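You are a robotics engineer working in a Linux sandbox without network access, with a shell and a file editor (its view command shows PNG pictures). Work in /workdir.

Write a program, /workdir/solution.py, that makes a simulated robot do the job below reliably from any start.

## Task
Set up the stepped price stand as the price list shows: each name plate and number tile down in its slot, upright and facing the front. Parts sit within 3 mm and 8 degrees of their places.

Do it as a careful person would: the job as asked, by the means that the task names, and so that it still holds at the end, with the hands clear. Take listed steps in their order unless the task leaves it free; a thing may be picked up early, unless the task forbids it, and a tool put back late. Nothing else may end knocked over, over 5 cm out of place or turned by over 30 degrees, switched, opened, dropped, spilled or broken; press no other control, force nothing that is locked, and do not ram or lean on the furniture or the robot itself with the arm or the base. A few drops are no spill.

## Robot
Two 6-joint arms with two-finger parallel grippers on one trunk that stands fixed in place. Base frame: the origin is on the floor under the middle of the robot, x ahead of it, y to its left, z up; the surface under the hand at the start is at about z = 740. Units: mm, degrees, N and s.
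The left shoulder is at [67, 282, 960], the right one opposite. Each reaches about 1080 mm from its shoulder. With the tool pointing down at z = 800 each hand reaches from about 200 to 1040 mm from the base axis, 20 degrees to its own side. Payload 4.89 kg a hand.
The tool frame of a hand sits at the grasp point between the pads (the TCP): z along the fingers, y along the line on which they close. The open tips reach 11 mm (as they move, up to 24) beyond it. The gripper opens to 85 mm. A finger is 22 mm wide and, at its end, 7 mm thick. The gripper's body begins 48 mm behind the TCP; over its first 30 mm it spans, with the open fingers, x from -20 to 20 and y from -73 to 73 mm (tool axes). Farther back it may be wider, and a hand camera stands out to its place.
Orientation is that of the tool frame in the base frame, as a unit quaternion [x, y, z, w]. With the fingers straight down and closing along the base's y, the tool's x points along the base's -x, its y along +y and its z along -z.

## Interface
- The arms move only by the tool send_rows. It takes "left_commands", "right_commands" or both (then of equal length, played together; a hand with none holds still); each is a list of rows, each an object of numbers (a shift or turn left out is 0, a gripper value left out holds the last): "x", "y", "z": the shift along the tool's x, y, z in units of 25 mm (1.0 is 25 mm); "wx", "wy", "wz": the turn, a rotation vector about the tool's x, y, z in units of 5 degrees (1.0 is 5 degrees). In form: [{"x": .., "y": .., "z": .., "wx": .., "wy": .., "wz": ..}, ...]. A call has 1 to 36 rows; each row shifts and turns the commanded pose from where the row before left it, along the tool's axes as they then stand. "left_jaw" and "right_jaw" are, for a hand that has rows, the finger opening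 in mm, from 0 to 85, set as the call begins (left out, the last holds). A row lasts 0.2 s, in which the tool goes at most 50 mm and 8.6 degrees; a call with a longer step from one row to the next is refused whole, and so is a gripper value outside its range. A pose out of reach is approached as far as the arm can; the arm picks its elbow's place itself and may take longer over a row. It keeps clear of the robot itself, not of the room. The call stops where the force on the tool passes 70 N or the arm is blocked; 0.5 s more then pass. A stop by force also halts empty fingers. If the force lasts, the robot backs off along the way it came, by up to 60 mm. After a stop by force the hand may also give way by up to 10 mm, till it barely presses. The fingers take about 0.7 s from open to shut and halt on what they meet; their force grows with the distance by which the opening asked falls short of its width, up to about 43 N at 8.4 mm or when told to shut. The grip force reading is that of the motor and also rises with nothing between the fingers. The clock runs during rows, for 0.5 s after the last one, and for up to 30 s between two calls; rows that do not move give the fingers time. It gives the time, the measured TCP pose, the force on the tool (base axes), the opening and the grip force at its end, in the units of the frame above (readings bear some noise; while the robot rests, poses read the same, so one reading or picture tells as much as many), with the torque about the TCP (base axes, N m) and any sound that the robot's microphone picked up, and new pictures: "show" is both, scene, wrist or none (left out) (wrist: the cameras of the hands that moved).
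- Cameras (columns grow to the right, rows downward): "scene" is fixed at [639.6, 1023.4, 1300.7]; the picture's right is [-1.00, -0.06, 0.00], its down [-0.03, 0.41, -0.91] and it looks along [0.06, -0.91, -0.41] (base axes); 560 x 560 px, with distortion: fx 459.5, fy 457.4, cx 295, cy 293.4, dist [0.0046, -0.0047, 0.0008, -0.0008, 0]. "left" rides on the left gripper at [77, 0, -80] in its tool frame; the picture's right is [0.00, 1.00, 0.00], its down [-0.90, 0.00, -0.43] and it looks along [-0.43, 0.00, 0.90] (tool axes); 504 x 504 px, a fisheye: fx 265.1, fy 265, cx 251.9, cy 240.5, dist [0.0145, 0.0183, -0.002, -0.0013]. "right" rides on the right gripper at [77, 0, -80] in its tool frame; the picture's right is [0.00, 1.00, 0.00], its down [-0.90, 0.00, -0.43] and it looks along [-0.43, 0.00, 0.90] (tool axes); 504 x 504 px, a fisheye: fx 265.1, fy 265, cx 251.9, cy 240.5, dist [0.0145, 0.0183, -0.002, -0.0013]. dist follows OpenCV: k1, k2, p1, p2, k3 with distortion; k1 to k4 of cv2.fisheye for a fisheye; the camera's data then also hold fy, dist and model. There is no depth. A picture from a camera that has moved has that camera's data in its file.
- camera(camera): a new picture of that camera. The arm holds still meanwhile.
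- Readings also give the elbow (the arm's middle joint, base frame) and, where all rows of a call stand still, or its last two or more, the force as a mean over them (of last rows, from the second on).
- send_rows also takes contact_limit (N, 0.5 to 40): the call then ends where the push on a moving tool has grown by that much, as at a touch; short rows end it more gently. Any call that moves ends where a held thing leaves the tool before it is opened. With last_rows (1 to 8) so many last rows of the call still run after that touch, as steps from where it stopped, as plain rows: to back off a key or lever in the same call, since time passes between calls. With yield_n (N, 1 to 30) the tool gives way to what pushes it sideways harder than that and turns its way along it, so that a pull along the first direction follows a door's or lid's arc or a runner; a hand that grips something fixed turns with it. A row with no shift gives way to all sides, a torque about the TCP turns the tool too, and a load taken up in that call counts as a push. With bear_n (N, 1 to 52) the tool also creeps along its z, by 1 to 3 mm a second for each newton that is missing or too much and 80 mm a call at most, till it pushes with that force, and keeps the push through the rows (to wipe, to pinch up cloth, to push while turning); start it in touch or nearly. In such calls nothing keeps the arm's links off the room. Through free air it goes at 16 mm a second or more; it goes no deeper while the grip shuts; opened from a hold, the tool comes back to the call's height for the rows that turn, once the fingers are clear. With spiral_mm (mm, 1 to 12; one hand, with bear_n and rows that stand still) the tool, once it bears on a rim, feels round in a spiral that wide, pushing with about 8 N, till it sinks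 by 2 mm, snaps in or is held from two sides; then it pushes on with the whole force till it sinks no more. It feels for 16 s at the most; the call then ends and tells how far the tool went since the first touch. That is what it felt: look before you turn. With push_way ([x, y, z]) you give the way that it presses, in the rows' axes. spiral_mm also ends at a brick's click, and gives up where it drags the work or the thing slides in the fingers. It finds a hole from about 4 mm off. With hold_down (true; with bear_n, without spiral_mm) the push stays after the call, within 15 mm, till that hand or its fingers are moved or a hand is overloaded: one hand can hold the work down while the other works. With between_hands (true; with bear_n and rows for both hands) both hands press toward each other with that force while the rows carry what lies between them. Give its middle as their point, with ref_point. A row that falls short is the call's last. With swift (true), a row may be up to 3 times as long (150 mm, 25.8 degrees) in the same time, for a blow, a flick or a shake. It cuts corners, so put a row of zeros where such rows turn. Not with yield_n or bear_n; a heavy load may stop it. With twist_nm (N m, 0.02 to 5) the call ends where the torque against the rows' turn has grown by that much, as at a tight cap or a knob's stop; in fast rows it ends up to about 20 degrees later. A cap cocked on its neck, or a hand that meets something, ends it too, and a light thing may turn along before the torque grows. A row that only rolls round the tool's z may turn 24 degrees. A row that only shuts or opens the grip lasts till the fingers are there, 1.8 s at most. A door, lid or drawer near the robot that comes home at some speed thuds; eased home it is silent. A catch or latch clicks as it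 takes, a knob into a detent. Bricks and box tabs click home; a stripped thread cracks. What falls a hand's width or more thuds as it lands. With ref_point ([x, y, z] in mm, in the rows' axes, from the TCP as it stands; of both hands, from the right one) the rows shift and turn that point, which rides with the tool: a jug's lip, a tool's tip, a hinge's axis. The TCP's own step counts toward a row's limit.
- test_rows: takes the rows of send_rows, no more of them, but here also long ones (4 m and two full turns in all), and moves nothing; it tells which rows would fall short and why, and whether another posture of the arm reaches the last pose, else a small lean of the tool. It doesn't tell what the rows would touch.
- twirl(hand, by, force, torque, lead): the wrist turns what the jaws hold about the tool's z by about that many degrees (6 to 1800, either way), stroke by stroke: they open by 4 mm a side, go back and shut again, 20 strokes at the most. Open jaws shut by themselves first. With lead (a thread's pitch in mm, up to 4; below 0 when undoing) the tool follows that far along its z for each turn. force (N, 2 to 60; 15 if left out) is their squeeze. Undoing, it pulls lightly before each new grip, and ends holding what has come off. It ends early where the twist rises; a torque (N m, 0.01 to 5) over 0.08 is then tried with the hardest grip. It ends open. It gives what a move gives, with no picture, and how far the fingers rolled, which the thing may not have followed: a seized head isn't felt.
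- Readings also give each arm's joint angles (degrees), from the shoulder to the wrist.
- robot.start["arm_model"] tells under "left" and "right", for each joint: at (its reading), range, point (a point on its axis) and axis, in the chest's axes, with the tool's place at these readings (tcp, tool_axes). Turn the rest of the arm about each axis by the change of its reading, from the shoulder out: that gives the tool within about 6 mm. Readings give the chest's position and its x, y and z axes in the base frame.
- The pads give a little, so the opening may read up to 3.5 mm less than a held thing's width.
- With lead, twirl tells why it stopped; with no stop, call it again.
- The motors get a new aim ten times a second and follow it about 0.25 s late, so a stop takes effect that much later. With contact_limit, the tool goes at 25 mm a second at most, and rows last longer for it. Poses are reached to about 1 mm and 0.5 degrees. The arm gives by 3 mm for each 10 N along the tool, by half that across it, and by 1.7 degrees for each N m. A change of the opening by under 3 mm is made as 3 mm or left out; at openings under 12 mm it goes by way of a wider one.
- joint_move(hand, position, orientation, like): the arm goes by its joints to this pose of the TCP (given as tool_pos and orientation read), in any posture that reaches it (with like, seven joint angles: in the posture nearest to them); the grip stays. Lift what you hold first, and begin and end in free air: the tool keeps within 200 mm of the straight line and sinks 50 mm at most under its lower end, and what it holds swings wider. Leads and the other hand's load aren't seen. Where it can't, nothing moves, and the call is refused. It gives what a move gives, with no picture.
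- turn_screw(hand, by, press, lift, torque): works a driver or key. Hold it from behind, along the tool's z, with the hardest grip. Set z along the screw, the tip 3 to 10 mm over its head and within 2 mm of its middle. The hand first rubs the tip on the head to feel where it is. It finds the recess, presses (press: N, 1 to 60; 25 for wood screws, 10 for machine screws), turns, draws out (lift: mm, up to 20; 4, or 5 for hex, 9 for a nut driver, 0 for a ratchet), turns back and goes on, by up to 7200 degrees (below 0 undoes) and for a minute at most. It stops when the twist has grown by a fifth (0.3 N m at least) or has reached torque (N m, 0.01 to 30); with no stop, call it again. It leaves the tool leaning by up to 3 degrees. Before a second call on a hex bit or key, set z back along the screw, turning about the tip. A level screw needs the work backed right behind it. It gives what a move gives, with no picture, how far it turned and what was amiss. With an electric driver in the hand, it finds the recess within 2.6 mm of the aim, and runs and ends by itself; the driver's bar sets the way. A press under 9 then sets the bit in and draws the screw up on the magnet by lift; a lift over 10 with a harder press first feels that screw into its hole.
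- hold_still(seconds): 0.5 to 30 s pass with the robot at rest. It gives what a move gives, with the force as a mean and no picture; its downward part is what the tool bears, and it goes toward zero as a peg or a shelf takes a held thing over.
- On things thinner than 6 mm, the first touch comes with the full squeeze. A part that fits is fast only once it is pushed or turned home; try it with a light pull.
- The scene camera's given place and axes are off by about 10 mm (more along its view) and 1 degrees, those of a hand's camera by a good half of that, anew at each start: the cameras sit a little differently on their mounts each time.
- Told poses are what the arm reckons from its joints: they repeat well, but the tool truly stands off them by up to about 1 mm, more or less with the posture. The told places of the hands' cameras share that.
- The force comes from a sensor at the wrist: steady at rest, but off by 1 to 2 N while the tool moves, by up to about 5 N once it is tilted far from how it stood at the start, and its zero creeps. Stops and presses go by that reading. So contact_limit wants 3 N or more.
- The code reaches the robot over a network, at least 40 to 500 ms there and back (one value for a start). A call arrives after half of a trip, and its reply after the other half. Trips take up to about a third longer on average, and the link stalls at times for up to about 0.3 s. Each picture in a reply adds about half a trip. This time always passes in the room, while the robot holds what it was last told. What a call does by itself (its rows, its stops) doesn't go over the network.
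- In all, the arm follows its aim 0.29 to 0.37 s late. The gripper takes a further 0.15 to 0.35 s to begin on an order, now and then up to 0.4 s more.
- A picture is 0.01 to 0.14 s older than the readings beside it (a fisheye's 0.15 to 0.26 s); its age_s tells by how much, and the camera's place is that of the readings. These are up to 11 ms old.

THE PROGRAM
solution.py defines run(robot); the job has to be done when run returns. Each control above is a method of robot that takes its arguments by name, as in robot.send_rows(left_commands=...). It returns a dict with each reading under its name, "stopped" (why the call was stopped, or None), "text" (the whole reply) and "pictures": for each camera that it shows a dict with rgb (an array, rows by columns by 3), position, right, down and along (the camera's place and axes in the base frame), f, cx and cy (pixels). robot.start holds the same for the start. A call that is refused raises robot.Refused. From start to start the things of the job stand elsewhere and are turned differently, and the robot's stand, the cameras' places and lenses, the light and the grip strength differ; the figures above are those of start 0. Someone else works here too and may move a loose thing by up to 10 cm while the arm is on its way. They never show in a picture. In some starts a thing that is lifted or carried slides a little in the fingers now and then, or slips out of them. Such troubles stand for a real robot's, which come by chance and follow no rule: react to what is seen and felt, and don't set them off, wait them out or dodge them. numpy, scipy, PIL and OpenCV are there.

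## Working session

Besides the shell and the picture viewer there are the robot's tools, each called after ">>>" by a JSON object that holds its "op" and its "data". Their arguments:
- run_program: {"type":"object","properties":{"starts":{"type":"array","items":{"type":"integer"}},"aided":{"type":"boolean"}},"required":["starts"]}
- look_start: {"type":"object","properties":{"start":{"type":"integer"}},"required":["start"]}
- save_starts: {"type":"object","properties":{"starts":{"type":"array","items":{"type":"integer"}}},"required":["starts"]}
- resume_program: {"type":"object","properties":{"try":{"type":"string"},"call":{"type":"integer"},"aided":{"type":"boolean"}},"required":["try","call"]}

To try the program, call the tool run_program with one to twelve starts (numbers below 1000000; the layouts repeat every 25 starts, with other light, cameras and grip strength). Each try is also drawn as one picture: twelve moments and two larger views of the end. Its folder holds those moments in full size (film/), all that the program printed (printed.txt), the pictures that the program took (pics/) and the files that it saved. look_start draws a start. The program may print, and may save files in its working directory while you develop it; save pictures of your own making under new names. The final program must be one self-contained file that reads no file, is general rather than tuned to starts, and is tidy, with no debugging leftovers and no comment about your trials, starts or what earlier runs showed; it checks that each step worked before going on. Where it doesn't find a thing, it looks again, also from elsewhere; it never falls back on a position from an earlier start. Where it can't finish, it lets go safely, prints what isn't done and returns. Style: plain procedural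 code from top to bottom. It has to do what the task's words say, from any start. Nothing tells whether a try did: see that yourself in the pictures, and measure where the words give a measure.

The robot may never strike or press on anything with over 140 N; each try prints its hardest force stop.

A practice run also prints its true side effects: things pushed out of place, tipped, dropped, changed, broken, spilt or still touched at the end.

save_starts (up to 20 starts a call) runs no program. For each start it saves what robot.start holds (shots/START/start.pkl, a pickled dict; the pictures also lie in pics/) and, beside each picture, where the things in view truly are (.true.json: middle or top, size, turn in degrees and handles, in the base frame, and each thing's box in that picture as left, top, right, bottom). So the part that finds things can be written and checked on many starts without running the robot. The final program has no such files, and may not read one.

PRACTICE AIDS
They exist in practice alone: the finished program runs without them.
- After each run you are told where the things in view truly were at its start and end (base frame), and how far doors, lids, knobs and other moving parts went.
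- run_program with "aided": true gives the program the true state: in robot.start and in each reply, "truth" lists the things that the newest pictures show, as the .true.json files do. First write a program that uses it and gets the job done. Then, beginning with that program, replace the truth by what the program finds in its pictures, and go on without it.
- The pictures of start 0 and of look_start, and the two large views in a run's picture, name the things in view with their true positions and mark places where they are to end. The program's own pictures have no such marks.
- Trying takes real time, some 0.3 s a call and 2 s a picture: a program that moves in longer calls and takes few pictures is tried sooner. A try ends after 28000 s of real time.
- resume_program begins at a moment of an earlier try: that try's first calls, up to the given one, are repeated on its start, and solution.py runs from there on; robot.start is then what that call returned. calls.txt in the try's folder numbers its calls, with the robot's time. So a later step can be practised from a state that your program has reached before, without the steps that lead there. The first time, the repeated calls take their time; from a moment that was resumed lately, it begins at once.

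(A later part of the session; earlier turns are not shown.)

```bash
cd /workdir && wc -l src/*.py dev/*.py && cat src/a_model.py
```

```text
  377 src/a_model.py
  261 src/b_vision.py
  165 src/c_motion.py
  208 src/d_survey.py
  124 src/e_plan.py
  165 src/e_z_lost.py
  183 src/f_handle.py
   68 src/g_run.py
   51 dev/base.py
   17 dev/e1.py
   40 dev/e2.py
   52 dev/e3.py
   19 dev/e4.py
  113 dev/harness.py
   19 dev/inject.py
   18 dev/inject_drop.py
   35 dev/more.py
 1915 total
"""Set up the stepped price stand as the price list shows.

The stand, the two racks, the list and the parts are modelled as boxes, whose
outlines are fitted to the pictures of the hand cameras. The print on each part
is matched with the cells of the list. Each part is then gripped, carried,
measured in the fingers and pushed into its slot. A part that gets lost is
looked for, stood up in a rack slot if need be, and set again.

Units are mm, degrees and N. A pose is a 4 x 4 matrix; a box is a pose whose
axes are scaled by its half sizes. A node is a dict with a "parent" (a node or
None) and a pose "local" in that parent. Seen from its front, a thing has x to
the right, y to the back and z up.
"""
import contextlib
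import heapq
import itertools

import cv2
import numpy as np
from numpy.linalg import inv, norm
from scipy.linalg import block_diag
from scipy.optimize import linear_sum_assignment
from scipy.spatial.transform import Rotation

TABLE = 740.0
UP = np.array([0.0, 0.0, 1.0])
FLIPS = np.array([np.diag([x, y, x * y, 1.0]) for x in (1, -1) for y in (1, -1)])   # turns that keep a box's outline

# Half sizes of the parts, and the measures of what holds them.
TILE = (15.0, 3.0, 26.0)
PLATE = (56.0, 3.0, 26.0)
STAND_COLUMNS = ((-84.5, PLATE), (5.5, TILE), (41.5, TILE), (89.5, TILE), (125.5, TILE))
STAND_ROWS = 4
RACK_ROWS = (-90.0, 0.0, 90.0)
RACK_HALF = 135.0
RACK_TOP = 18.0

# Arm: upper arm, forearm, sideways offset and length of the wrist, wrist to TCP.
UPPER_ARM, FOREARM, WRIST_OFFSET, WRIST_LINK, HAND = 425.0, 392.0, 134.0, 100.0, 242.0
CAMERA_PLACE, CAMERA_TILT = (76.8, 0.0, -79.5), 25.53
OPEN = 85.0         # widest opening of the fingers
SLACK = 10.0        # opening beyond a part's width before a grip
HOVER = 62.0        # way from the last look to the grip or the seat
SPARE_REACH = 8.0   # kept short of the arm's full stretch

# Colours, and for each two mixes of R, G and B, in one of which it outshines its surroundings.
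BLACK, WHITE, YELLOW, WOOD, WHITE_ON_WOOD, UNKNOWN = range(6)
CHANNELS = np.array([[(-0.33, -0.34, -0.33), (-0.7, 0.0, 0.0)], [(0.0, 0.3, 0.7), (-0.5, 0.0, 0.7)],
                     [(0.0, 0.7, -1.0), (0.0, 0.8, -0.6)], [(0.3, 0.7, -1.0), (0.4, 0.3, 0.0)],
                     [(-0.2, 0.2, 0.8), (-0.9, 0.0, 0.6)]], np.float32)
ROUGH_TO_FINE = (10, 8, 6, 4, 3, 2, 1.5)   # how many pixels off an edge is sought in each round of a fit


# ---------------------------------------------------------------- geometry

def frame(position=(0, 0, 0), turn=(0, 0, 0)):
    """Pose(s) from position(s) and rotation vector(s)."""
    position, turn = np.broadcast_arrays(np.asarray(position, float), np.asarray(turn, float))
    pose = np.zeros(position.shape[:-1] + (4, 4))
    axes = Rotation.from_rotvec(np.radians(turn).reshape(-1, 3)).as_matrix()
    pose[..., :3, :3] = axes.reshape(position.shape + (3,))
    pose[..., :3, 3] = position
    pose[..., 3, 3] = 1.0
    return pose


def turned(axis, angle):
    """Pose(s) turned about the x (0), y (1) or z (2) axis."""
    return frame(turn=np.multiply.outer(angle, np.eye(3)[axis]))


def twist(pose):
    """The shift and the rotation vector of a pose, as six numbers."""
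    return np.r_[pose[:3, 3], Rotation.from_matrix(pose[:3, :3]).as_rotvec(degrees=True)]


def blend(start, end, share):
    """Pose(s) part of the way from start to end."""
    change = np.multiply.outer(share, twist(inv(start) @ end))
    return start @ frame(change[..., :3], change[..., 3:])


def raised(pose, height):
    return frame((0, 0, height)) @ pose


def yaw_of(pose):
    return np.degrees(np.arctan2(pose[1, 0], pose[0, 0]))


def on_table(pose):
    """The same place and heading, level and at the table's height."""
    return frame((pose[0, 3], pose[1, 3], TABLE), (0, 0, yaw_of(pose)))


def pointing_down(position, yaw, tilt=0.0):
    """Tool pose with the camera on the side of yaw and the fingers swung away from it by tilt."""
    return frame(position) @ turned(2, yaw) @ turned(1, tilt) @ turned(0, 180.0)


def apply(pose, points):
    return points @ np.swapaxes(pose[..., :3, :3], -1, -2) + pose[..., None, :3, 3]


def unit(vectors):
    return vectors / np.maximum(norm(vectors, axis=-1, keepdims=True), 1e-9)


def dot(first, second):
    return np.sum(first * second, axis=-1)


def pose_of(node):
    return node["local"] if node["parent"] is None else pose_of(node["parent"]) @ node["local"]


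def box(centre, half, turn=(0, 0, 0)):
    return frame(centre, turn) @ np.diag([*half, 1.0])


def grown(boxes, margin):
    """Boxes with the margin (one, or one for each) added on all sides."""
    result = boxes.copy()
    result[..., :3, :3] *= 1 + np.reshape(margin, (-1, 1, 1)) / norm(boxes[..., :3, :3], axis=-2, keepdims=True)
    return result


def clearance(groups, obstacles, enough):
    """Gap between each group of boxes and the obstacles (below 0: overlap), capped at enough."""
    gaps = np.full(len(groups), float(enough))
    spans = np.abs(groups[..., :3, :3]).sum(-1) + enough
    for other in obstacles:
        offset = groups[..., :3, 3] - other[:3, 3]
        near = np.nonzero(np.all(np.abs(offset) < spans + np.abs(other[:3, :3]).sum(-1), axis=-1))
        if len(near[0]):
            own = groups[near][:, :3, :3]
            first = unit(np.swapaxes(own, 1, 2))
            second = np.broadcast_to(unit(other[:3, :3].T), first.shape)
            crossed = unit(np.cross(first[:, :, None], second[:, None]).reshape(-1, 9, 3) + 1e-6)
            axes = np.concatenate([first, second, crossed], axis=1)
            apart = np.abs(dot(axes, offset[near][:, None]))
            apart -= np.abs(axes @ own).sum(-1) + np.abs(axes @ other[:3, :3]).sum(-1)
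            np.minimum.at(gaps, near[0], apart.max(1))
    return gaps


def ray_hits(eye, rays, boxes):
    """Distance at which each ray (columns) enters each box (rows), inf where it misses."""
    to_box = inv(boxes)
    origin = (to_box[:, :3, :3] @ eye + to_box[:, :3, 3])[..., None].astype(np.float32)
    slope = 1 / (to_box[:, :3, :3] @ rays.T + 1e-12).astype(np.float32)
    middle, half = -origin * slope, np.abs(slope)
    enter, leave = (middle - half).max(1), (middle + half).min(1)
    return np.where((enter < leave) & (enter > 25), enter, np.inf)


# ---------------------------------------------------------------- the things

def edge_samples(pose, half, sides, colour, flat=False, slot=-1):
    """Points along edges of a box, or of a flat mark on a surface.

    A row holds: point, direction, the normals of the two faces that meet
    there, colour, flat, number of the slot whose rim it is.
    """
    rows = []
    axes = pose[:3, :3].T
    for along, first, first_sign, second, second_sign in sides:
        count = max(2, round(1.4 * half[along] ** 0.5))
        for share in (np.arange(count) + 0.5) / count * 2 - 1:
            point = (pose[:3, 3] + axes[along] * share * (half[along] - 0.8)
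                     + axes[first] * first_sign * half[first] + axes[second] * second_sign * half[second])
            rows.append([*point, *axes[along], *axes[first] * first_sign, *axes[second] * second_sign,
                         colour, flat, slot])
    return np.array(rows)


def mark_edges(pose, half, colour, slot=-1):
    sides = [(along, 2, 1, 1 - along, sign) for along in (0, 1) for sign in (-1, 1)]
    return edge_samples(pose, (*half, 0.0), sides, colour, True, slot)


def make_body(name, solids, marks=()):
    """A node with boxes, given as (box, colour), and the edges by which it is recognised."""
    boxes = np.array([solid for solid, _ in solids])
    sides = [(along, (along + 1) % 3, one, (along + 2) % 3, two)
             for along in range(3) for one in (-1, 1) for two in (-1, 1)]
    edges = list(marks)
    for solid, colour in solids:
        if colour not in (WOOD, UNKNOWN):
            half = norm(solid[:3, :3], axis=0)
            samples = edge_samples(solid / [*half, 1], half, sides, colour)
            touched = np.all(np.abs(apply(inv(boxes), samples[:, :3])) < 1.001, axis=-1).sum(0)
            edges.append(samples[touched == 1])
    return {"name": name, "parent": None, "local": None, "boxes": boxes, "slots": [],
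            "colours": np.array([colour for _, colour in solids]), "edges": np.vstack(edges)}


def make_holder(name, solids, marks, mouths, depth, play):
    """A body with slots; mouths holds (middle of the opening, size of the part)."""
    rims = [mark_edges(frame(np.subtract(mouth, UP)), (size[0] + play, 3.6), BLACK, number)
            for number, (mouth, size) in enumerate(mouths)]
    holder = dict(make_body(name, solids, marks + rims), just_found=False)
    for mouth, size in mouths:
        holder["slots"].append({"parent": holder, "local": frame(mouth + UP * (size[2] - depth)),
                                "size": size, "depth": depth, "part": None})
    return holder


def make_stand():
    solids, mouths = [], []
    for row in range(STAND_ROWS):
        top, line = 28.0 + 32 * row, -77.2 + 45 * row
        solids.append((box((0, -67.5 + 45 * row, top / 2), (152, 22.5, top / 2)), BLACK))
        solids.append((box((65.5, line, top + 7), (4, 2, 7)), WHITE))
        mouths += [((x, line, top), size) for x, size in STAND_COLUMNS]
    return make_holder("stand", solids, [], mouths, 16.0, 0.7)


def make_rack(kind, size, colour, columns, pitch):
    """A wooden rack with a part in each slot."""
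    board = box((0, 0, RACK_TOP / 2), (RACK_HALF, RACK_HALF, RACK_TOP / 2))
    mouths = [((pitch * (column - (columns - 1) / 2), y, RACK_TOP), size)
              for y in RACK_ROWS for column in range(columns)]
    top = mark_edges(frame(RACK_TOP * UP), (RACK_HALF, RACK_HALF), WOOD)
    rack = make_holder(kind + " rack", [(board, WOOD)], [top], mouths, 12.0, 2.0)
    rack["home"] = None
    for slot in rack["slots"]:
        part = make_body(kind, [(box((0, 0, 0), size), colour)])
        part.update(size=size, slot=None, ink=None, sure=True, last_seen=np.zeros(3))
        attach(part, rack, slot["local"], slot)
    return rack


def make_price_list():
    """A leaning board with one cell for each slot of the stand, in the same order."""
    sheet = frame((0, 0, 6.5), (60, 0, 0))
    cells = [(sheet @ frame((1.235 * x, 45 + 57 * row, 0)), (1.235 * size[0], 25.0))
             for row in range(STAND_ROWS) for x, size in STAND_COLUMNS]
    marks = [mark_edges(pose, half, YELLOW if half[0] > 30 else WHITE) for pose, half in cells]
    marks.append(mark_edges(sheet @ frame((0, 130.5, 0)), (192, 117), BLACK))
    solids = [(sheet @ box((0, 152, -6), (208, 152, 6)), UNKNOWN), (box((0, 170, 75), (208, 80, 75)), UNKNOWN)]
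    return dict(make_body("price list", solids, marks), cells=cells)


def attach(part, parent, local, slot=None):
    """Note where a part now is: in a slot, in a hand, loose (no parent) or lost (no pose)."""
    if part["slot"] is not None:
        part["slot"]["part"] = None
    part.update(parent=parent, local=local, noted=local, slot=slot)
    if slot is not None:
        slot["part"] = part


def parts_in(holder):
    return [slot["part"] for slot in holder["slots"] if slot["part"] is not None]


def is_located(node):
    return node["local"] is not None and (node["parent"] is None or is_located(node["parent"]))


def located_bodies(world):
    return [body for body in world["fixtures"] + world["parts"] if is_located(body)]


def known_boxes(world, without=None):
    """Boxes and colours of the table and of all that has been located."""
    bodies = [body for body in located_bodies(world) if body is not without]
    boxes = [box((0, 0, TABLE - 50), (3000, 3000, 50))[None]] + [pose_of(body) @ body["boxes"] for body in bodies]
    return np.concatenate(boxes), np.concatenate([[-1]] + [body["colours"] for body in bodies])


def open_edges(body):
    """A body's edge samples without the rims of its filled slots."""
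    filled = [number for number, slot in enumerate(body["slots"]) if slot["part"] is not None]
    return body["edges"][~np.isin(body["edges"][:, 14], filled)]


def moved_edges(pose, edges):
    vectors = edges[:, :12].reshape(-1, 4, 3) @ pose[:3, :3].T
    vectors[:, 0] += pose[:3, 3]
    return np.hstack([vectors.reshape(-1, 12), edges[:, 12:]])


def outward(edges):
    return unit(edges[:, 9:12] + edges[:, 6:9] * (1 - edges[:, 13:14]))


def on_outline(edges, eyes):
    """Which samples lie on the outline, or on a mark that faces the eye(s)."""
    first = eyes @ edges[:, 6:9].T - dot(edges[:, :3], edges[:, 6:9])
    second = eyes @ edges[:, 9:12].T - dot(edges[:, :3], edges[:, 9:12])
    third = eyes @ edges[:, 3:6].T - dot(edges[:, :3], edges[:, 3:6])
    return np.where(edges[:, 13] > 0, first > 0.55 * np.hypot(second, third), first * second < 0)


# ---------------------------------------------------------------- the robot's shape

def camera_mount():
    return frame(CAMERA_PLACE) @ turned(1, -CAMERA_TILT) @ turned(2, 90.0)


def make_arm(start, name, side):
    """An arm is also the node of its tool."""
    base = np.add(start["chest position"], start["arm_model"][name]["point"][0])
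    return {"name": name, "side": side, "base": base, "parent": None, "local": None, "aim": None, "jaw": OPEN,
            "mount": {"local": camera_mount()}, "calibrated": False, "part": None, "grasp": None, "origin": None,
            "parked": False, "park": pointing_down(base + (300, side * 300, 240), 180 + side * 45)}


def tip_reach(jaw):
    """How far the finger tips stand beyond the TCP."""
    return np.sqrt(57.5 ** 2 - (jaw / 2 - 5.7) ** 2) - 33.1


def hand_boxes(jaw, safety=0.0):
    """The gripper and its camera in the tool frame; safety adds room, the more the farther from the tips."""
    def bar(start, end, width, thickness):
        span = np.subtract(end, start)
        return box((0, *np.add(start, end) / 2), (width, norm(span) / 2 + thickness, thickness),
                   (np.degrees(np.arctan2(span[1], span[0])), 0, 0))

    tip, pad = tip_reach(jaw), jaw / 2
    crank = np.radians(39 - 46 * jaw / 85)
    pieces = [(box((0, 0, -74), (20, 40, 27)), 4), (box((0, 0, -205), (39, 39, 107)), 6),
              (box((-45, 0, -100), (11, 16, 20)), 5), (box((57, 0, -112), (20, 7, 6), (0, -CAMERA_TILT, 0)), 5),
              (box((83, 0, -96), (13, 13, 13), (0, -CAMERA_TILT, 0)), 5)]
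    for side in (-1, 1):
        knuckle, pin = (side * (pad + 7.5), tip - 44.5), (side * (pad + 25.5), tip - 51)
        pieces += [(box((0, side * (pad + 3.6), tip - 18.7), (11, 3.6, 18.7)), 0.5),
                   (box((0, side * (pad + 9.5), tip - 23), (8, 3, 17)), 1),
                   (bar(knuckle, (side * 13.2, -77.5), 19.5, 6), 1.5), (bar(knuckle, pin, 14, 6), 1.5),
                   (bar(pin, (side * (30.6 + 31.7 * np.cos(crank)), -83.5 + 31.7 * np.sin(crank)), 16, 6), 2)]
    return grown(np.array([piece for piece, _ in pieces]), [safety * margin for _, margin in pieces])


def solve_arm(arm, tools):
    """For tool poses: the reach to spare, the wrist's angles and the boxes of the arm's links."""
    sideways, fingers = tools[:, :3, 0], tools[:, :3, 2]
    wrist = tools[:, :3, 3] - HAND * fingers - arm["base"]
    radius = np.maximum(norm(wrist[:, :2], axis=1), WRIST_OFFSET)
    heading = np.arctan2(wrist[:, 1], wrist[:, 0]) + arm["side"] * np.arcsin(WRIST_OFFSET / radius)
    ahead = np.column_stack([np.cos(heading), np.sin(heading), 0 * heading])
    across = np.cross(UP, ahead)
    link = unit(np.cross(fingers, across))
    far, high = dot(wrist - WRIST_LINK * link, ahead), wrist[:, 2] - WRIST_LINK * link[:, 2]
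    span = np.hypot(far, high)
    heading, pitch, lean, roll = np.degrees([
        heading, np.arctan2(link[:, 2], dot(link, ahead)), np.arcsin(np.clip(dot(fingers, across), -1, 1)),
        np.arctan2(dot(np.cross(link, sideways), fingers), -dot(link, sideways))])
    easy = (far > 140) & (span > 230) & (pitch > -55) & (np.abs(lean) < 58) & (np.abs(roll) < 171)
    spare = np.where(easy, UPPER_ARM + FOREARM - span, -1.0)

    bend = np.arccos(np.clip((UPPER_ARM ** 2 + span ** 2 - FOREARM ** 2) / (2 * UPPER_ARM * span), -1, 1))
    rise = np.arctan2(high, far) + bend
    fall = np.arctan2(high - UPPER_ARM * np.sin(rise), far - UPPER_ARM * np.cos(rise))
    shoulder = frame(arm["base"]) @ turned(2, heading) @ turned(1, -np.degrees(rise))
    elbow = shoulder @ frame((UPPER_ARM, 0, 0)) @ turned(1, np.degrees(rise - fall))
    hub = frame(wrist + arm["base"]) @ turned(2, heading) @ turned(1, -pitch)
    links = np.stack([shoulder @ box((212, -135 * arm["side"], 0), (275, 70, 62)),
                      elbow @ box((185, 0, 0), (245, 52, 48)), hub @ box((-80, 0, 0), (85, 40, 40)),
                      hub @ box((-WRIST_LINK, 110 * arm["side"], 0), (42, 80, 42))], axis=1)
    return spare, np.column_stack([heading, pitch, lean, roll]), links


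def wrist_pose(positions, angles):
    """Tool poses from positions and the wrist's angles as solve_arm gives them."""
    heading, pitch, lean, roll = angles.T
    return frame(positions) @ turned(2, heading) @ turned(1, -pitch) @ turned(0, lean) @ pointing_down(
        (0, 0, 0), 180 + roll)


def arm_boxes(arm, tool):
    return np.concatenate([tool @ hand_boxes(arm["jaw"], 1.0), solve_arm(arm, tool[None])[2][0]])
```

```bash
cd /workdir && cat src/b_vision.py
```

```text
# ---------------------------------------------------------------- pictures

def make_view(world, arm, picture):
    """A picture with all that goes with it; as a node it is the tool's pose at that time."""
    axes = Rotation.from_matrix(np.column_stack([picture["right"], picture["down"], picture["along"]]))
    camera = frame(picture["position"], axes.as_rotvec(degrees=True))
    tool = camera @ inv(camera_mount())
    return {"parent": None, "local": tool, "told": tool, "arm": arm, "lens": picture,
            "rgb": np.asarray(picture["rgb"], np.float32),
            "robot": np.concatenate([arm_boxes(each, each["local"]) for each in world["arms"]])}


def camera_of(view):
    return view["local"] @ view["arm"]["mount"]["local"]


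def bent(lens, angle):
    """The fisheye's image radius, in focal lengths, of a ray at this angle to its axis."""
    square = angle * angle
    k1, k2, k3, k4 = (float(k) for k in lens["dist"][:4])
    return angle * (1 + square * (k1 + square * (k2 + square * (k3 + square * k4))))


def to_pixels(lens, points):
    """Pixels of points given in the camera's axes."""
    x, y, z = points[..., 0], points[..., 1], points[..., 2]
    radius = np.sqrt(x * x + y * y) + 1e-6
    scale = bent(lens, np.minimum(np.arctan2(radius, z), 1.5)) / radius
    return np.stack([lens["f"] * scale * x + lens["cx"], lens["fy"] * scale * y + lens["cy"]], axis=-1)


def project(view, points):
    return to_pixels(view["lens"], apply(inv(camera_of(view)), points))


def in_picture(view, pixels, border):
    lens = view["lens"]
    inside = np.all((pixels > border) & (pixels < np.array(view["rgb"].shape[1::-1]) - 1 - border), axis=-1)
    return inside & (norm(pixels - (lens["cx"], lens["cy"]), axis=-1) < 1.1 * lens["f"] - border)


def sample(image, pixels):
    return cv2.remap(image, pixels.astype(np.float32), None, cv2.INTER_LINEAR, borderMode=cv2.BORDER_REPLICATE)


def unhidden(world, view, points, without=None):
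    """Which points the view shows, with nothing known in front of them."""
    eye = camera_of(view)[:3, 3]
    boxes = np.concatenate([known_boxes(world, without)[0], grown(view["robot"], 2.0)])
    free = ray_hits(eye, unit(points - eye), boxes).min(0) > norm(points - eye, axis=1) - 2
    return free & in_picture(view, project(view, points), 2)


# ---------------------------------------------------------------- fine fit of outlines

def visible_edges(world, view, bodies):
    """The edge samples that the view should show clearly, and the number of each one's body."""
    eye = camera_of(view)[:3, 3]
    edges = [moved_edges(pose_of(body), open_edges(body)) for body in bodies]
    owners = np.repeat(np.arange(len(bodies)), [len(each) for each in edges])
    edges = np.vstack(edges)
    keep = on_outline(edges, eye) & in_picture(view, project(view, edges[:, :3]), 8)
    keep &= np.abs(dot(unit(edges[:, :3] - eye), edges[:, 3:6])) < 0.985
    edges, owners = edges[keep], owners[keep]

    boxes, colours = known_boxes(world)
    boxes, colours = np.concatenate([boxes, view["robot"]]), np.r_[colours, [BLACK] * len(view["robot"])]
    beside = edges[:, :3] + outward(edges) * 0.008 * norm(edges[:, :3] - eye, axis=1, keepdims=True) - eye
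    hits = ray_hits(eye, unit(beside), boxes)
    keep = hits.min(0) > norm(beside, axis=1) - 4
    behind = colours[hits.argmin(0)]
    keep &= (edges[:, 13] > 0) | (behind != edges[:, 12])
    edges[(edges[:, 12] == WHITE) & (behind == WOOD), 12] = WHITE_ON_WOOD
    return edges[keep], owners[keep]


def measure_edges(view, edges, reach):
    """Look across each sample for its edge, up to reach pixels away.

    Gives the offsets in pixels (nan: no edge) and their gradients by the point's position.
    """
    points = edges[:, :3]
    pixels = project(view, points)
    slopes = np.stack([project(view, points + axis) - project(view, points - axis) for axis in np.eye(3) / 2], -1)
    along = unit(np.einsum("nij,nj->ni", slopes, edges[:, 3:6]))
    across = along[:, ::-1] * (1, -1)
    across *= np.sign(np.einsum("ni,nij,nj->n", across, slopes, outward(edges)))[:, None]
    steps = np.arange(-reach - 1.25, reach + 1.3, 0.5)
    line = pixels[:, None] + steps[:, None] * across[:, None]
    rgb = sum(sample(view["rgb"], line + shift * along[:, None]) for shift in (-1.2, 0, 1.2)) / 3
    drop = np.einsum("nsc,nmc->nsm", rgb[:, :-3] - rgb[:, 3:], CHANNELS[edges[:, 12].astype(int)]).max(-1)
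    before, middle, after, places = drop[:, :-2], drop[:, 1:-1], drop[:, 2:], steps[1:-4] + 0.75
    needed = 3.0 + 0.06 * rgb[:, 2:-3].mean(-1)
    peaks = (middle >= before) & (middle > after) & (middle > needed)
    merit = peaks * np.sqrt(np.abs(middle) / needed) / (1 + (places / reach) ** 2)
    best = np.arange(len(edges)), merit.argmax(1)
    shift = (after[best] - before[best]) / np.maximum(2 * middle[best] - before[best] - after[best], 1e-3) / 4
    return np.where(peaks[best], places[best[1]] + shift, np.nan), np.einsum("ni,nij->nj", across, slopes)


def spread(*deviations):
    """Covariance of a node's shift and turn, in its own axes."""
    return np.diag(np.square(deviations, dtype=float))


def standing(fixture, shift):
    """A fixture as an unknown: level on the table, about that far from where it is thought to be."""
    return fixture, on_table(fixture["local"]), spread(shift, shift, 1, 0.2, 0.2, shift / 3)


def wobbling(view):
    """A view as an unknown: near to the tool's pose as the robot told it."""
    shift = 0.6 if view["arm"]["calibrated"] else 5.0
    return view, view["told"], spread(*[shift] * 3, *[shift / 6] * 3)


def fit(world, views, bodies, unknowns, reaches):
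    """Adjust the unknowns till the bodies' edges lie on those in the views.

    An unknown is (node, expected pose, covariance); its node is a body, a body's parent, a view or a mount.
    """
    prior = block_diag(*[inv(covariance) for _, _, covariance in unknowns])
    total = np.concatenate([twist(inv(expected) @ node["local"]) for node, expected, _ in unknowns])
    for reach in reaches:
        rows, misses = [np.zeros((0, len(prior)))], [np.zeros(0)]
        for view in views:
            edges, owners = visible_edges(world, view, bodies)
            if not len(edges):
                continue
            miss, gradient = measure_edges(view, edges, reach)
            blocks = []
            for node, _, _ in unknowns:
                if node is view or node is view["arm"]["mount"]:
                    pose, effect = view["local"] if node is view else camera_of(view), -1.0
                else:
                    carried = np.array([body is node or body["parent"] is node for body in bodies])
                    pose, effect = pose_of(node) if carried.any() else np.eye(4), carried[owners, None]
                moment = np.radians(np.cross(edges[:, :3] - pose[:3, 3], gradient))
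                blocks += [effect * gradient @ pose[:3, :3], effect * moment @ pose[:3, :3]]
            rows.append(np.hstack(blocks)[~np.isnan(miss)])
            misses.append(miss[~np.isnan(miss)])
        rows, misses = np.vstack(rows), np.concatenate(misses)
        step = np.zeros(len(prior))
        for scale in reach * np.array([1, 0.5, 0.3, 0.25, 0.25]):
            weighted = rows.T / (1 + ((misses - rows @ step) / scale) ** 2) / (0.35 * reach) ** 2
            step = np.linalg.solve(weighted @ rows + prior, weighted @ misses - prior @ total)
        total += step
        for (node, expected, _), change in zip(unknowns, total.reshape(-1, 6)):
            node["local"] = expected @ frame(change[:3], change[3:])


def agreement(world, views, bodies, tolerance=1.5, least=6):
    """Share of the expected edges that the views show, for the edges' worst direction; None if too few show."""
    found, directions = [np.zeros(0, bool)], [np.zeros(0, int)]
    for view in views:
        edges, _ = visible_edges(world, view, bodies)
        edges = edges[(edges[:, 12] != BLACK) | (edges[:, 2] > TABLE + 3)]   # a black foot merges with its shadow
        if len(edges):
            found.append(np.abs(measure_edges(view, edges, tolerance + 0.5)[0]) < tolerance)
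            directions.append(np.abs(edges[:, 3:6] @ pose_of(bodies[0])[:3, :3]).argmax(1))
    found, directions = np.concatenate(found), np.concatenate(directions)
    if len(found) < least:
        return None
    return min((found[directions == axis].sum() + 6 * found.mean()) / ((directions == axis).sum() + 6)
               for axis in range(3))


# ---------------------------------------------------------------- coarse search

def search_maps(world, view):
    """For a view: how much each pixel looks like each colour, and how far away the known things are."""
    red, green, blue = cv2.split(cv2.GaussianBlur(view["rgb"], (0, 0), 0.8) + 12)
    warm = np.log(green / blue)
    looks = np.stack([-np.log(np.maximum(red, blue)) / 0.45, np.log(np.maximum(blue, 1.3 * (red - green))) / 0.3,
                      np.maximum(warm, 0.55) / 0.35, np.minimum(warm, 0.55) / 0.2])

    lens, camera = view["lens"], camera_of(view)
    height, width = red.shape
    pixels = np.stack(np.meshgrid(np.arange(1, width, 3), np.arange(1, height, 3)), axis=-1)
    plane = (pixels - (lens["cx"], lens["cy"])) / (lens["f"], lens["fy"])
    angles = np.linspace(0, 1.5, 200)
    angle = np.interp(norm(plane, axis=-1, keepdims=True), bent(lens, angles), angles)
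    rays = np.concatenate([unit(plane) * np.sin(angle), np.cos(angle)], axis=-1).reshape(-1, 3) @ camera[:3, :3].T
    boxes, colours = known_boxes(world)
    hits = ray_hits(camera[:3, 3], rays, boxes)
    usable = np.isinf(ray_hits(camera[:3, 3], rays, grown(view["robot"], 2 if view["arm"]["calibrated"] else 7)))
    depth = np.where(usable.all(0) & in_picture(view, pixels, 2).ravel(), hits.min(0), 0)
    depth, colour = (cv2.resize(each.reshape(pixels.shape[:2]).astype(np.float32), (width, height),
                                interpolation=cv2.INTER_NEAREST) for each in (depth, colours[hits.argmin(0)]))
    taken = np.stack([cv2.dilate(np.uint8(colour == each), np.ones((3, 3))) > 0 for each in range(len(looks))])
    taken[[WHITE, YELLOW]] |= colour == UNKNOWN
    return {"lens": lens, "camera": camera, "looks": looks, "depth": depth, "taken": taken}


def map_index(maps, points):
    """Row and column in the maps of points given in the camera's axes."""
    pixels = np.rint(to_pixels(maps["lens"], points)).astype(np.int32)
    height, width = maps["depth"].shape
    return np.clip(pixels[..., 1], 0, height - 1), np.clip(pixels[..., 0], 0, width - 1)


def outline_scores(all_maps, edges, poses, gap):
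    """For each pose, how well its outline parts the thing's colour from others, looking gap mm to either side."""
    scores = np.zeros(len(poses))
    probes = np.concatenate([edges[:, :3] - gap * outward(edges), edges[:, :3] + gap * outward(edges)])
    for maps, first in itertools.product(all_maps, range(0, len(poses), 2000)):
        seen = inv(maps["camera"]) @ poses[first:first + 2000]
        pose, edge = np.nonzero(on_outline(edges, inv(seen)[:, :3, 3]))
        points = apply(seen.astype(np.float32), probes.astype(np.float32))
        inner, colour = points[pose, edge], edges[edge, 12].astype(int)
        inside, outside = map_index(maps, inner), map_index(maps, points[pose, edge + len(edges)])
        shown = (maps["depth"][inside] > norm(inner, axis=1) - 2 * gap - 4) & (maps["depth"][outside] > 0)
        contrast = np.tanh(maps["looks"][(colour, *inside)] - maps["looks"][(colour, *outside)])
        merit = np.where(maps["taken"][(colour, *inside)], -0.1, contrast - 0.15)
        scores[first:first + 2000] += np.bincount(pose, merit * shown, len(seen))
    return scores


def distinct(poses, scores, count, distance):
    """The best poses that differ from each other by that distance or by a good turn."""
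    chosen = []
    scores = scores.copy()
    while len(chosen) < count and np.isfinite(scores.max()):
        best = poses[scores.argmax()]
        chosen.append(best)
        near = norm(poses[:, :3, 3] - best[:3, 3], axis=1) < distance
        scores[near & (np.sum(poses[:, :3, :3] * best[:3, :3], axis=(1, 2)) > 2.85)] = -np.inf
    return np.array(chosen)


def climb(world, all_maps, edges, poses, freedom, gaps):
    """Improve each pose by random steps of freedom times the gap; gives the poses, best first."""
    for gap in gaps:
        steps = world["random"].normal(size=(len(poses), 40, 6)) * freedom * gap
        steps *= np.linspace(0, 1.3, 40)[:, None]
        tried = poses[:, None] @ frame(steps[..., :3], steps[..., 3:])
        scores = outline_scores(all_maps, edges, tried.reshape(-1, 4, 4), gap).reshape(len(poses), -1)
        poses = tried[np.arange(len(poses)), scores.argmax(1)]
    return distinct(poses, scores.max(1), len(poses), 3 * gaps[-1])


def guess_fixture(world, views, fixture, centre, radius, headings):
    """Likely poses of the stand, a rack or the list within radius of centre, best first."""
    fixture["local"] = None
    all_maps = [search_maps(world, view) for view in views]
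    edges = np.vstack([fixture["edges"]] + [moved_edges(part["local"], part["edges"][::3])
                                            for part in parts_in(fixture)])
    edges = edges[edges[:, 14] < 0]
    bold = edges[edges[:, 12] == edges[0, 12]]
    offsets = np.arange(-radius, radius + 1, 30)
    places = np.array([(centre[0] + x, centre[1] + y, TABLE) for x in offsets for y in offsets])
    places = places[(places[:, 0] > 200) & (norm(places[:, :2] - centre[:2], axis=1) <= radius)]
    for other in world["fixtures"]:
        if is_located(other):
            places = places[norm(places - other["local"][:3, 3], axis=1) > 150]
    poses = (frame(places)[:, None] @ turned(2, headings)).reshape(-1, 4, 4)
    poses = distinct(poses, outline_scores(all_maps, bold[::3], poses, 20), 16, 70)
    poses = climb(world, all_maps, bold, poses, (0.7, 0.7, 0, 0, 0, 0.3), (16, 12, 10))
    return climb(world, all_maps, edges, poses, (0.7, 0.7, 0, 0, 0, 0.3), (8, 6, 5, 5))
```

```bash
cd /workdir && cat src/c_motion.py
```

```text
# ---------------------------------------------------------------- moving

def note_readings(world, reply):
    for arm in world["arms"]:
        name = arm["name"]
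        turn = Rotation.from_quat(reply[name + "_orientation"]).as_rotvec(degrees=True)
        arm.update(local=frame(reply[name + "_tool_pos"], turn), jaw=np.clip(reply[name + "_gripper_width"], 0, OPEN))
        if arm["part"] is not None and arm["jaw"] < 2.5:
            give_up_for_lost(arm["part"])
            arm["part"] = None


def give_up_for_lost(part):
    part.update(last_seen=pose_of(part)[:3, 3], sure=False)
    attach(part, None, None)


def line(start, end, step):
    """Poses after start up to end, at most step mm apart."""
    change = twist(inv(start) @ end)
    count = int(max(norm(change[:3]) / step, norm(change[3:]) / 7)) + 1
    return blend(start, end, np.arange(1, count + 1) / count)


def send(world, arm, poses, jaw=None, **options):
    """Take the tool through the poses, one row for each, till the robot stops. Gives the last reply."""
    if jaw is not None:
        options[arm["name"] + "_jaw"] = float(jaw)
    for first in range(0, len(poses), 36):
        rows = []
        for pose in poses[first:first + 36]:
            change = twist(inv(arm["aim"]) @ pose) / (25, 25, 25, 5, 5, 5)
            rows.append(dict(zip(("x", "y", "z", "wx", "wy", "wz"), change.round(5).tolist())))
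            arm["aim"] = pose
        reply = world["robot"].send_rows(**{arm["name"] + "_commands": rows}, **options)
        note_readings(world, reply)
        strayed = norm(twist(inv(arm["aim"]) @ arm["local"])) > 6
        arm["aim"] = blend(arm["aim"], arm["local"], 1.0 if reply["stopped"] or strayed or "bear_n" in options else 0.2)
        if reply["stopped"]:
            break
    return reply


def take_view(world, arm):
    """A picture from where the hand is, once it has settled."""
    reply = send(world, arm, [arm["aim"]] * 2, show="wrist")
    return make_view(world, arm, reply["pictures"][arm["name"]])


def fences(world):
    """Walls that keep the hands from going far beyond the things, into the unseen room."""
    located = [fixture for fixture in world["fixtures"] if is_located(fixture)]
    if len(located) < len(world["fixtures"]):
        return []
    points = np.vstack([apply(fixture["local"], fixture["edges"][:, :3]) for fixture in located])
    shoulders = np.array([arm["base"] for arm in world["arms"]])
    walls = []
    for side in on_table(world["racks"][0]["local"]) @ turned(2, [0, 90, 180, 270]):
        limit = apply(inv(side), points)[:, 0].max() + 110
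        if apply(inv(side), shoulders)[:, 0].max() + 600 < limit:
            walls.append(side @ box((limit + 200, 0, 0), (200, 2000, 2000)))
    return walls


def leeway(world):
    """The room that the stand could take up if someone shifted it, as a list of boxes."""
    stand = world["stand"]
    return [stand["local"] @ box((0, 0, 0), (252, 190, 145))] if is_located(stand) else []


def obstacles_for(world, arm, without=None):
    boxes, colours = known_boxes(world, without)
    other = next(each for each in world["arms"] if each is not arm)
    trunk = box((0, 0, 520), (120, 160, 520))
    return np.concatenate([grown(boxes, np.where(colours == UNKNOWN, 10, 0)), [trunk, *fences(world)],
                           grown(arm_boxes(other, other["park"]), 20)])


def free_poses(arm, tools, shape, obstacles, margin, reach=SPARE_REACH):
    """Which tool poses are in reach, with the links and the shape (boxes in the tool frame) clear of obstacles."""
    if not len(tools):
        return np.zeros(0, bool)
    spare, _, links = solve_arm(arm, tools)
    free = spare > reach
    free[free] = clearance(links[free, 1:], obstacles, 10) >= 10
    free[free] = clearance(tools[free, None] @ shape, obstacles, margin) >= margin
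    return free


def lifted_to(arm, pose, height):
    """The pose raised to that height, and drawn toward the shoulder as far as the reach asks."""
    inward = unit((arm["base"] - pose[:3, 3]) * (1, 1, 0))
    poses = frame(np.outer(np.arange(0, 200, 10), inward) + UP * max(0.0, height - pose[2, 3])) @ pose
    return poses[np.argmax(solve_arm(arm, poses)[0] > SPARE_REACH / 2)]


def find_route(world, arm, goal):
    """The lowest way to the goal that rises, crosses clear of everything and sinks; None if there is none."""
    start, part = arm["aim"], arm["part"]
    obstacles = obstacles_for(world, arm, part)
    hand = hand_boxes(arm["jaw"], 1.0)
    load = np.zeros((0, 4, 4)) if part is None else part["local"] @ part["boxes"]
    for height in np.arange(max(start[2, 3], goal[2, 3]), TABLE + 650, 20):
        ends = np.array([lifted_to(arm, pose, height) for pose in (start, goal)])
        places, angles = ends[:, :3, 3], solve_arm(arm, ends)[1]
        count = int(max(norm(places[1] - places[0]) / 35, np.abs(angles[1] - angles[0]).sum() / 8)) + 1
        share = np.arange(1, count + 1)[:, None] / count
        crossing = wrist_pose(*(each[0] + share * (each[1] - each[0]) for each in (places, angles)))
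        rise, sink = line(start, ends[0], 25), line(ends[1], goal, 25)
        if (free_poses(arm, crossing[:-1], np.r_[hand, grown(load, 12)], [*obstacles, *leeway(world)], 20, 0).all()
                and free_poses(arm, rise, hand, obstacles, 0, 0).all()
                and free_poses(arm, sink, np.r_[hand, grown(load, 2)], obstacles, 0, 0).all()):
            return np.concatenate([rise, crossing, sink])
    return None


def travel(world, arm, goal):
    """Move the hand to the goal, with the other arm parked. Gives False if it doesn't get there."""
    for other in world["arms"]:
        if other is not arm:
            park(world, other)
    route = find_route(world, arm, goal)
    if route is None:
        return False
    arm["parked"] = False
    return not send(world, arm, route)["stopped"]


def park(world, arm):
    if not arm["parked"]:
        route = find_route(world, arm, arm["park"])
        if route is None or send(world, arm, route)["stopped"]:
            raise RuntimeError(f"the {arm['name']} arm can't get out of the way")
        arm["parked"] = True


def look_at(world, points, offset, arms=None, roll=None, lowest=TABLE):
    """A view of the points from as near to their middle plus offset as a hand gets.

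    roll asks for an angle of the wrist's last joint, lowest for a least height of the tool.
    """
    random, count = world["random"], 20000
    strays = random.normal(size=(count, 3)) * random.uniform(0, 0.7, (count, 1)) ** 2
    leans = random.normal(size=(count, 3)) * (20, 20, 0)
    tools = frame(turn=leans) @ pointing_down((0, 0, 0), random.uniform(-180, 180, count))
    tools[:, :3, 3] = points.mean(0) + offset + strays * norm(offset) - tools[:, :3, :3] @ CAMERA_PLACE
    rays = unit(apply(inv(tools @ camera_mount()), points[::len(points) // 24 + 1]))
    missed = (rays[..., 2] < 0.66) | (rays[..., 1] > 0.07)
    costs = 250 * norm(strays, axis=1) + 0.4 * norm(leans, axis=1) + 200 * missed.mean(1) - 60 * rays[..., 2].mean(1)
    choices = []
    for arm in arms or [arm for arm in world["arms"] if arm["part"] is not None] or world["arms"]:
        spare, angles, _ = solve_arm(arm, np.concatenate([tools, [arm["aim"]]]))
        turning = 0.06 * np.abs(angles[:-1, 3] - angles[-1, 3]) if roll is None else np.abs(angles[:-1, 3] - roll)
        total = np.where((spare[:-1] > SPARE_REACH) & (tools[:, 2, 3] > lowest), costs + turning, np.inf)
        best = np.argsort(total)[:400]
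        best = best[free_poses(arm, tools[best], hand_boxes(OPEN, 1.0), obstacles_for(world, arm), 40)]
        choices += [(total[index] + 80 * arm["parked"], tools[index], arm) for index in best[:4]]
    for cost, tool, arm in sorted(choices, key=lambda choice: choice[0]):
        if np.isfinite(cost) and travel(world, arm, tool):
            if arm["part"] is None and arm["jaw"] < OPEN - 5:
                send(world, arm, [arm["aim"]], jaw=OPEN)
            return take_view(world, arm)
    raise RuntimeError("no hand gets to a place to look from")
```

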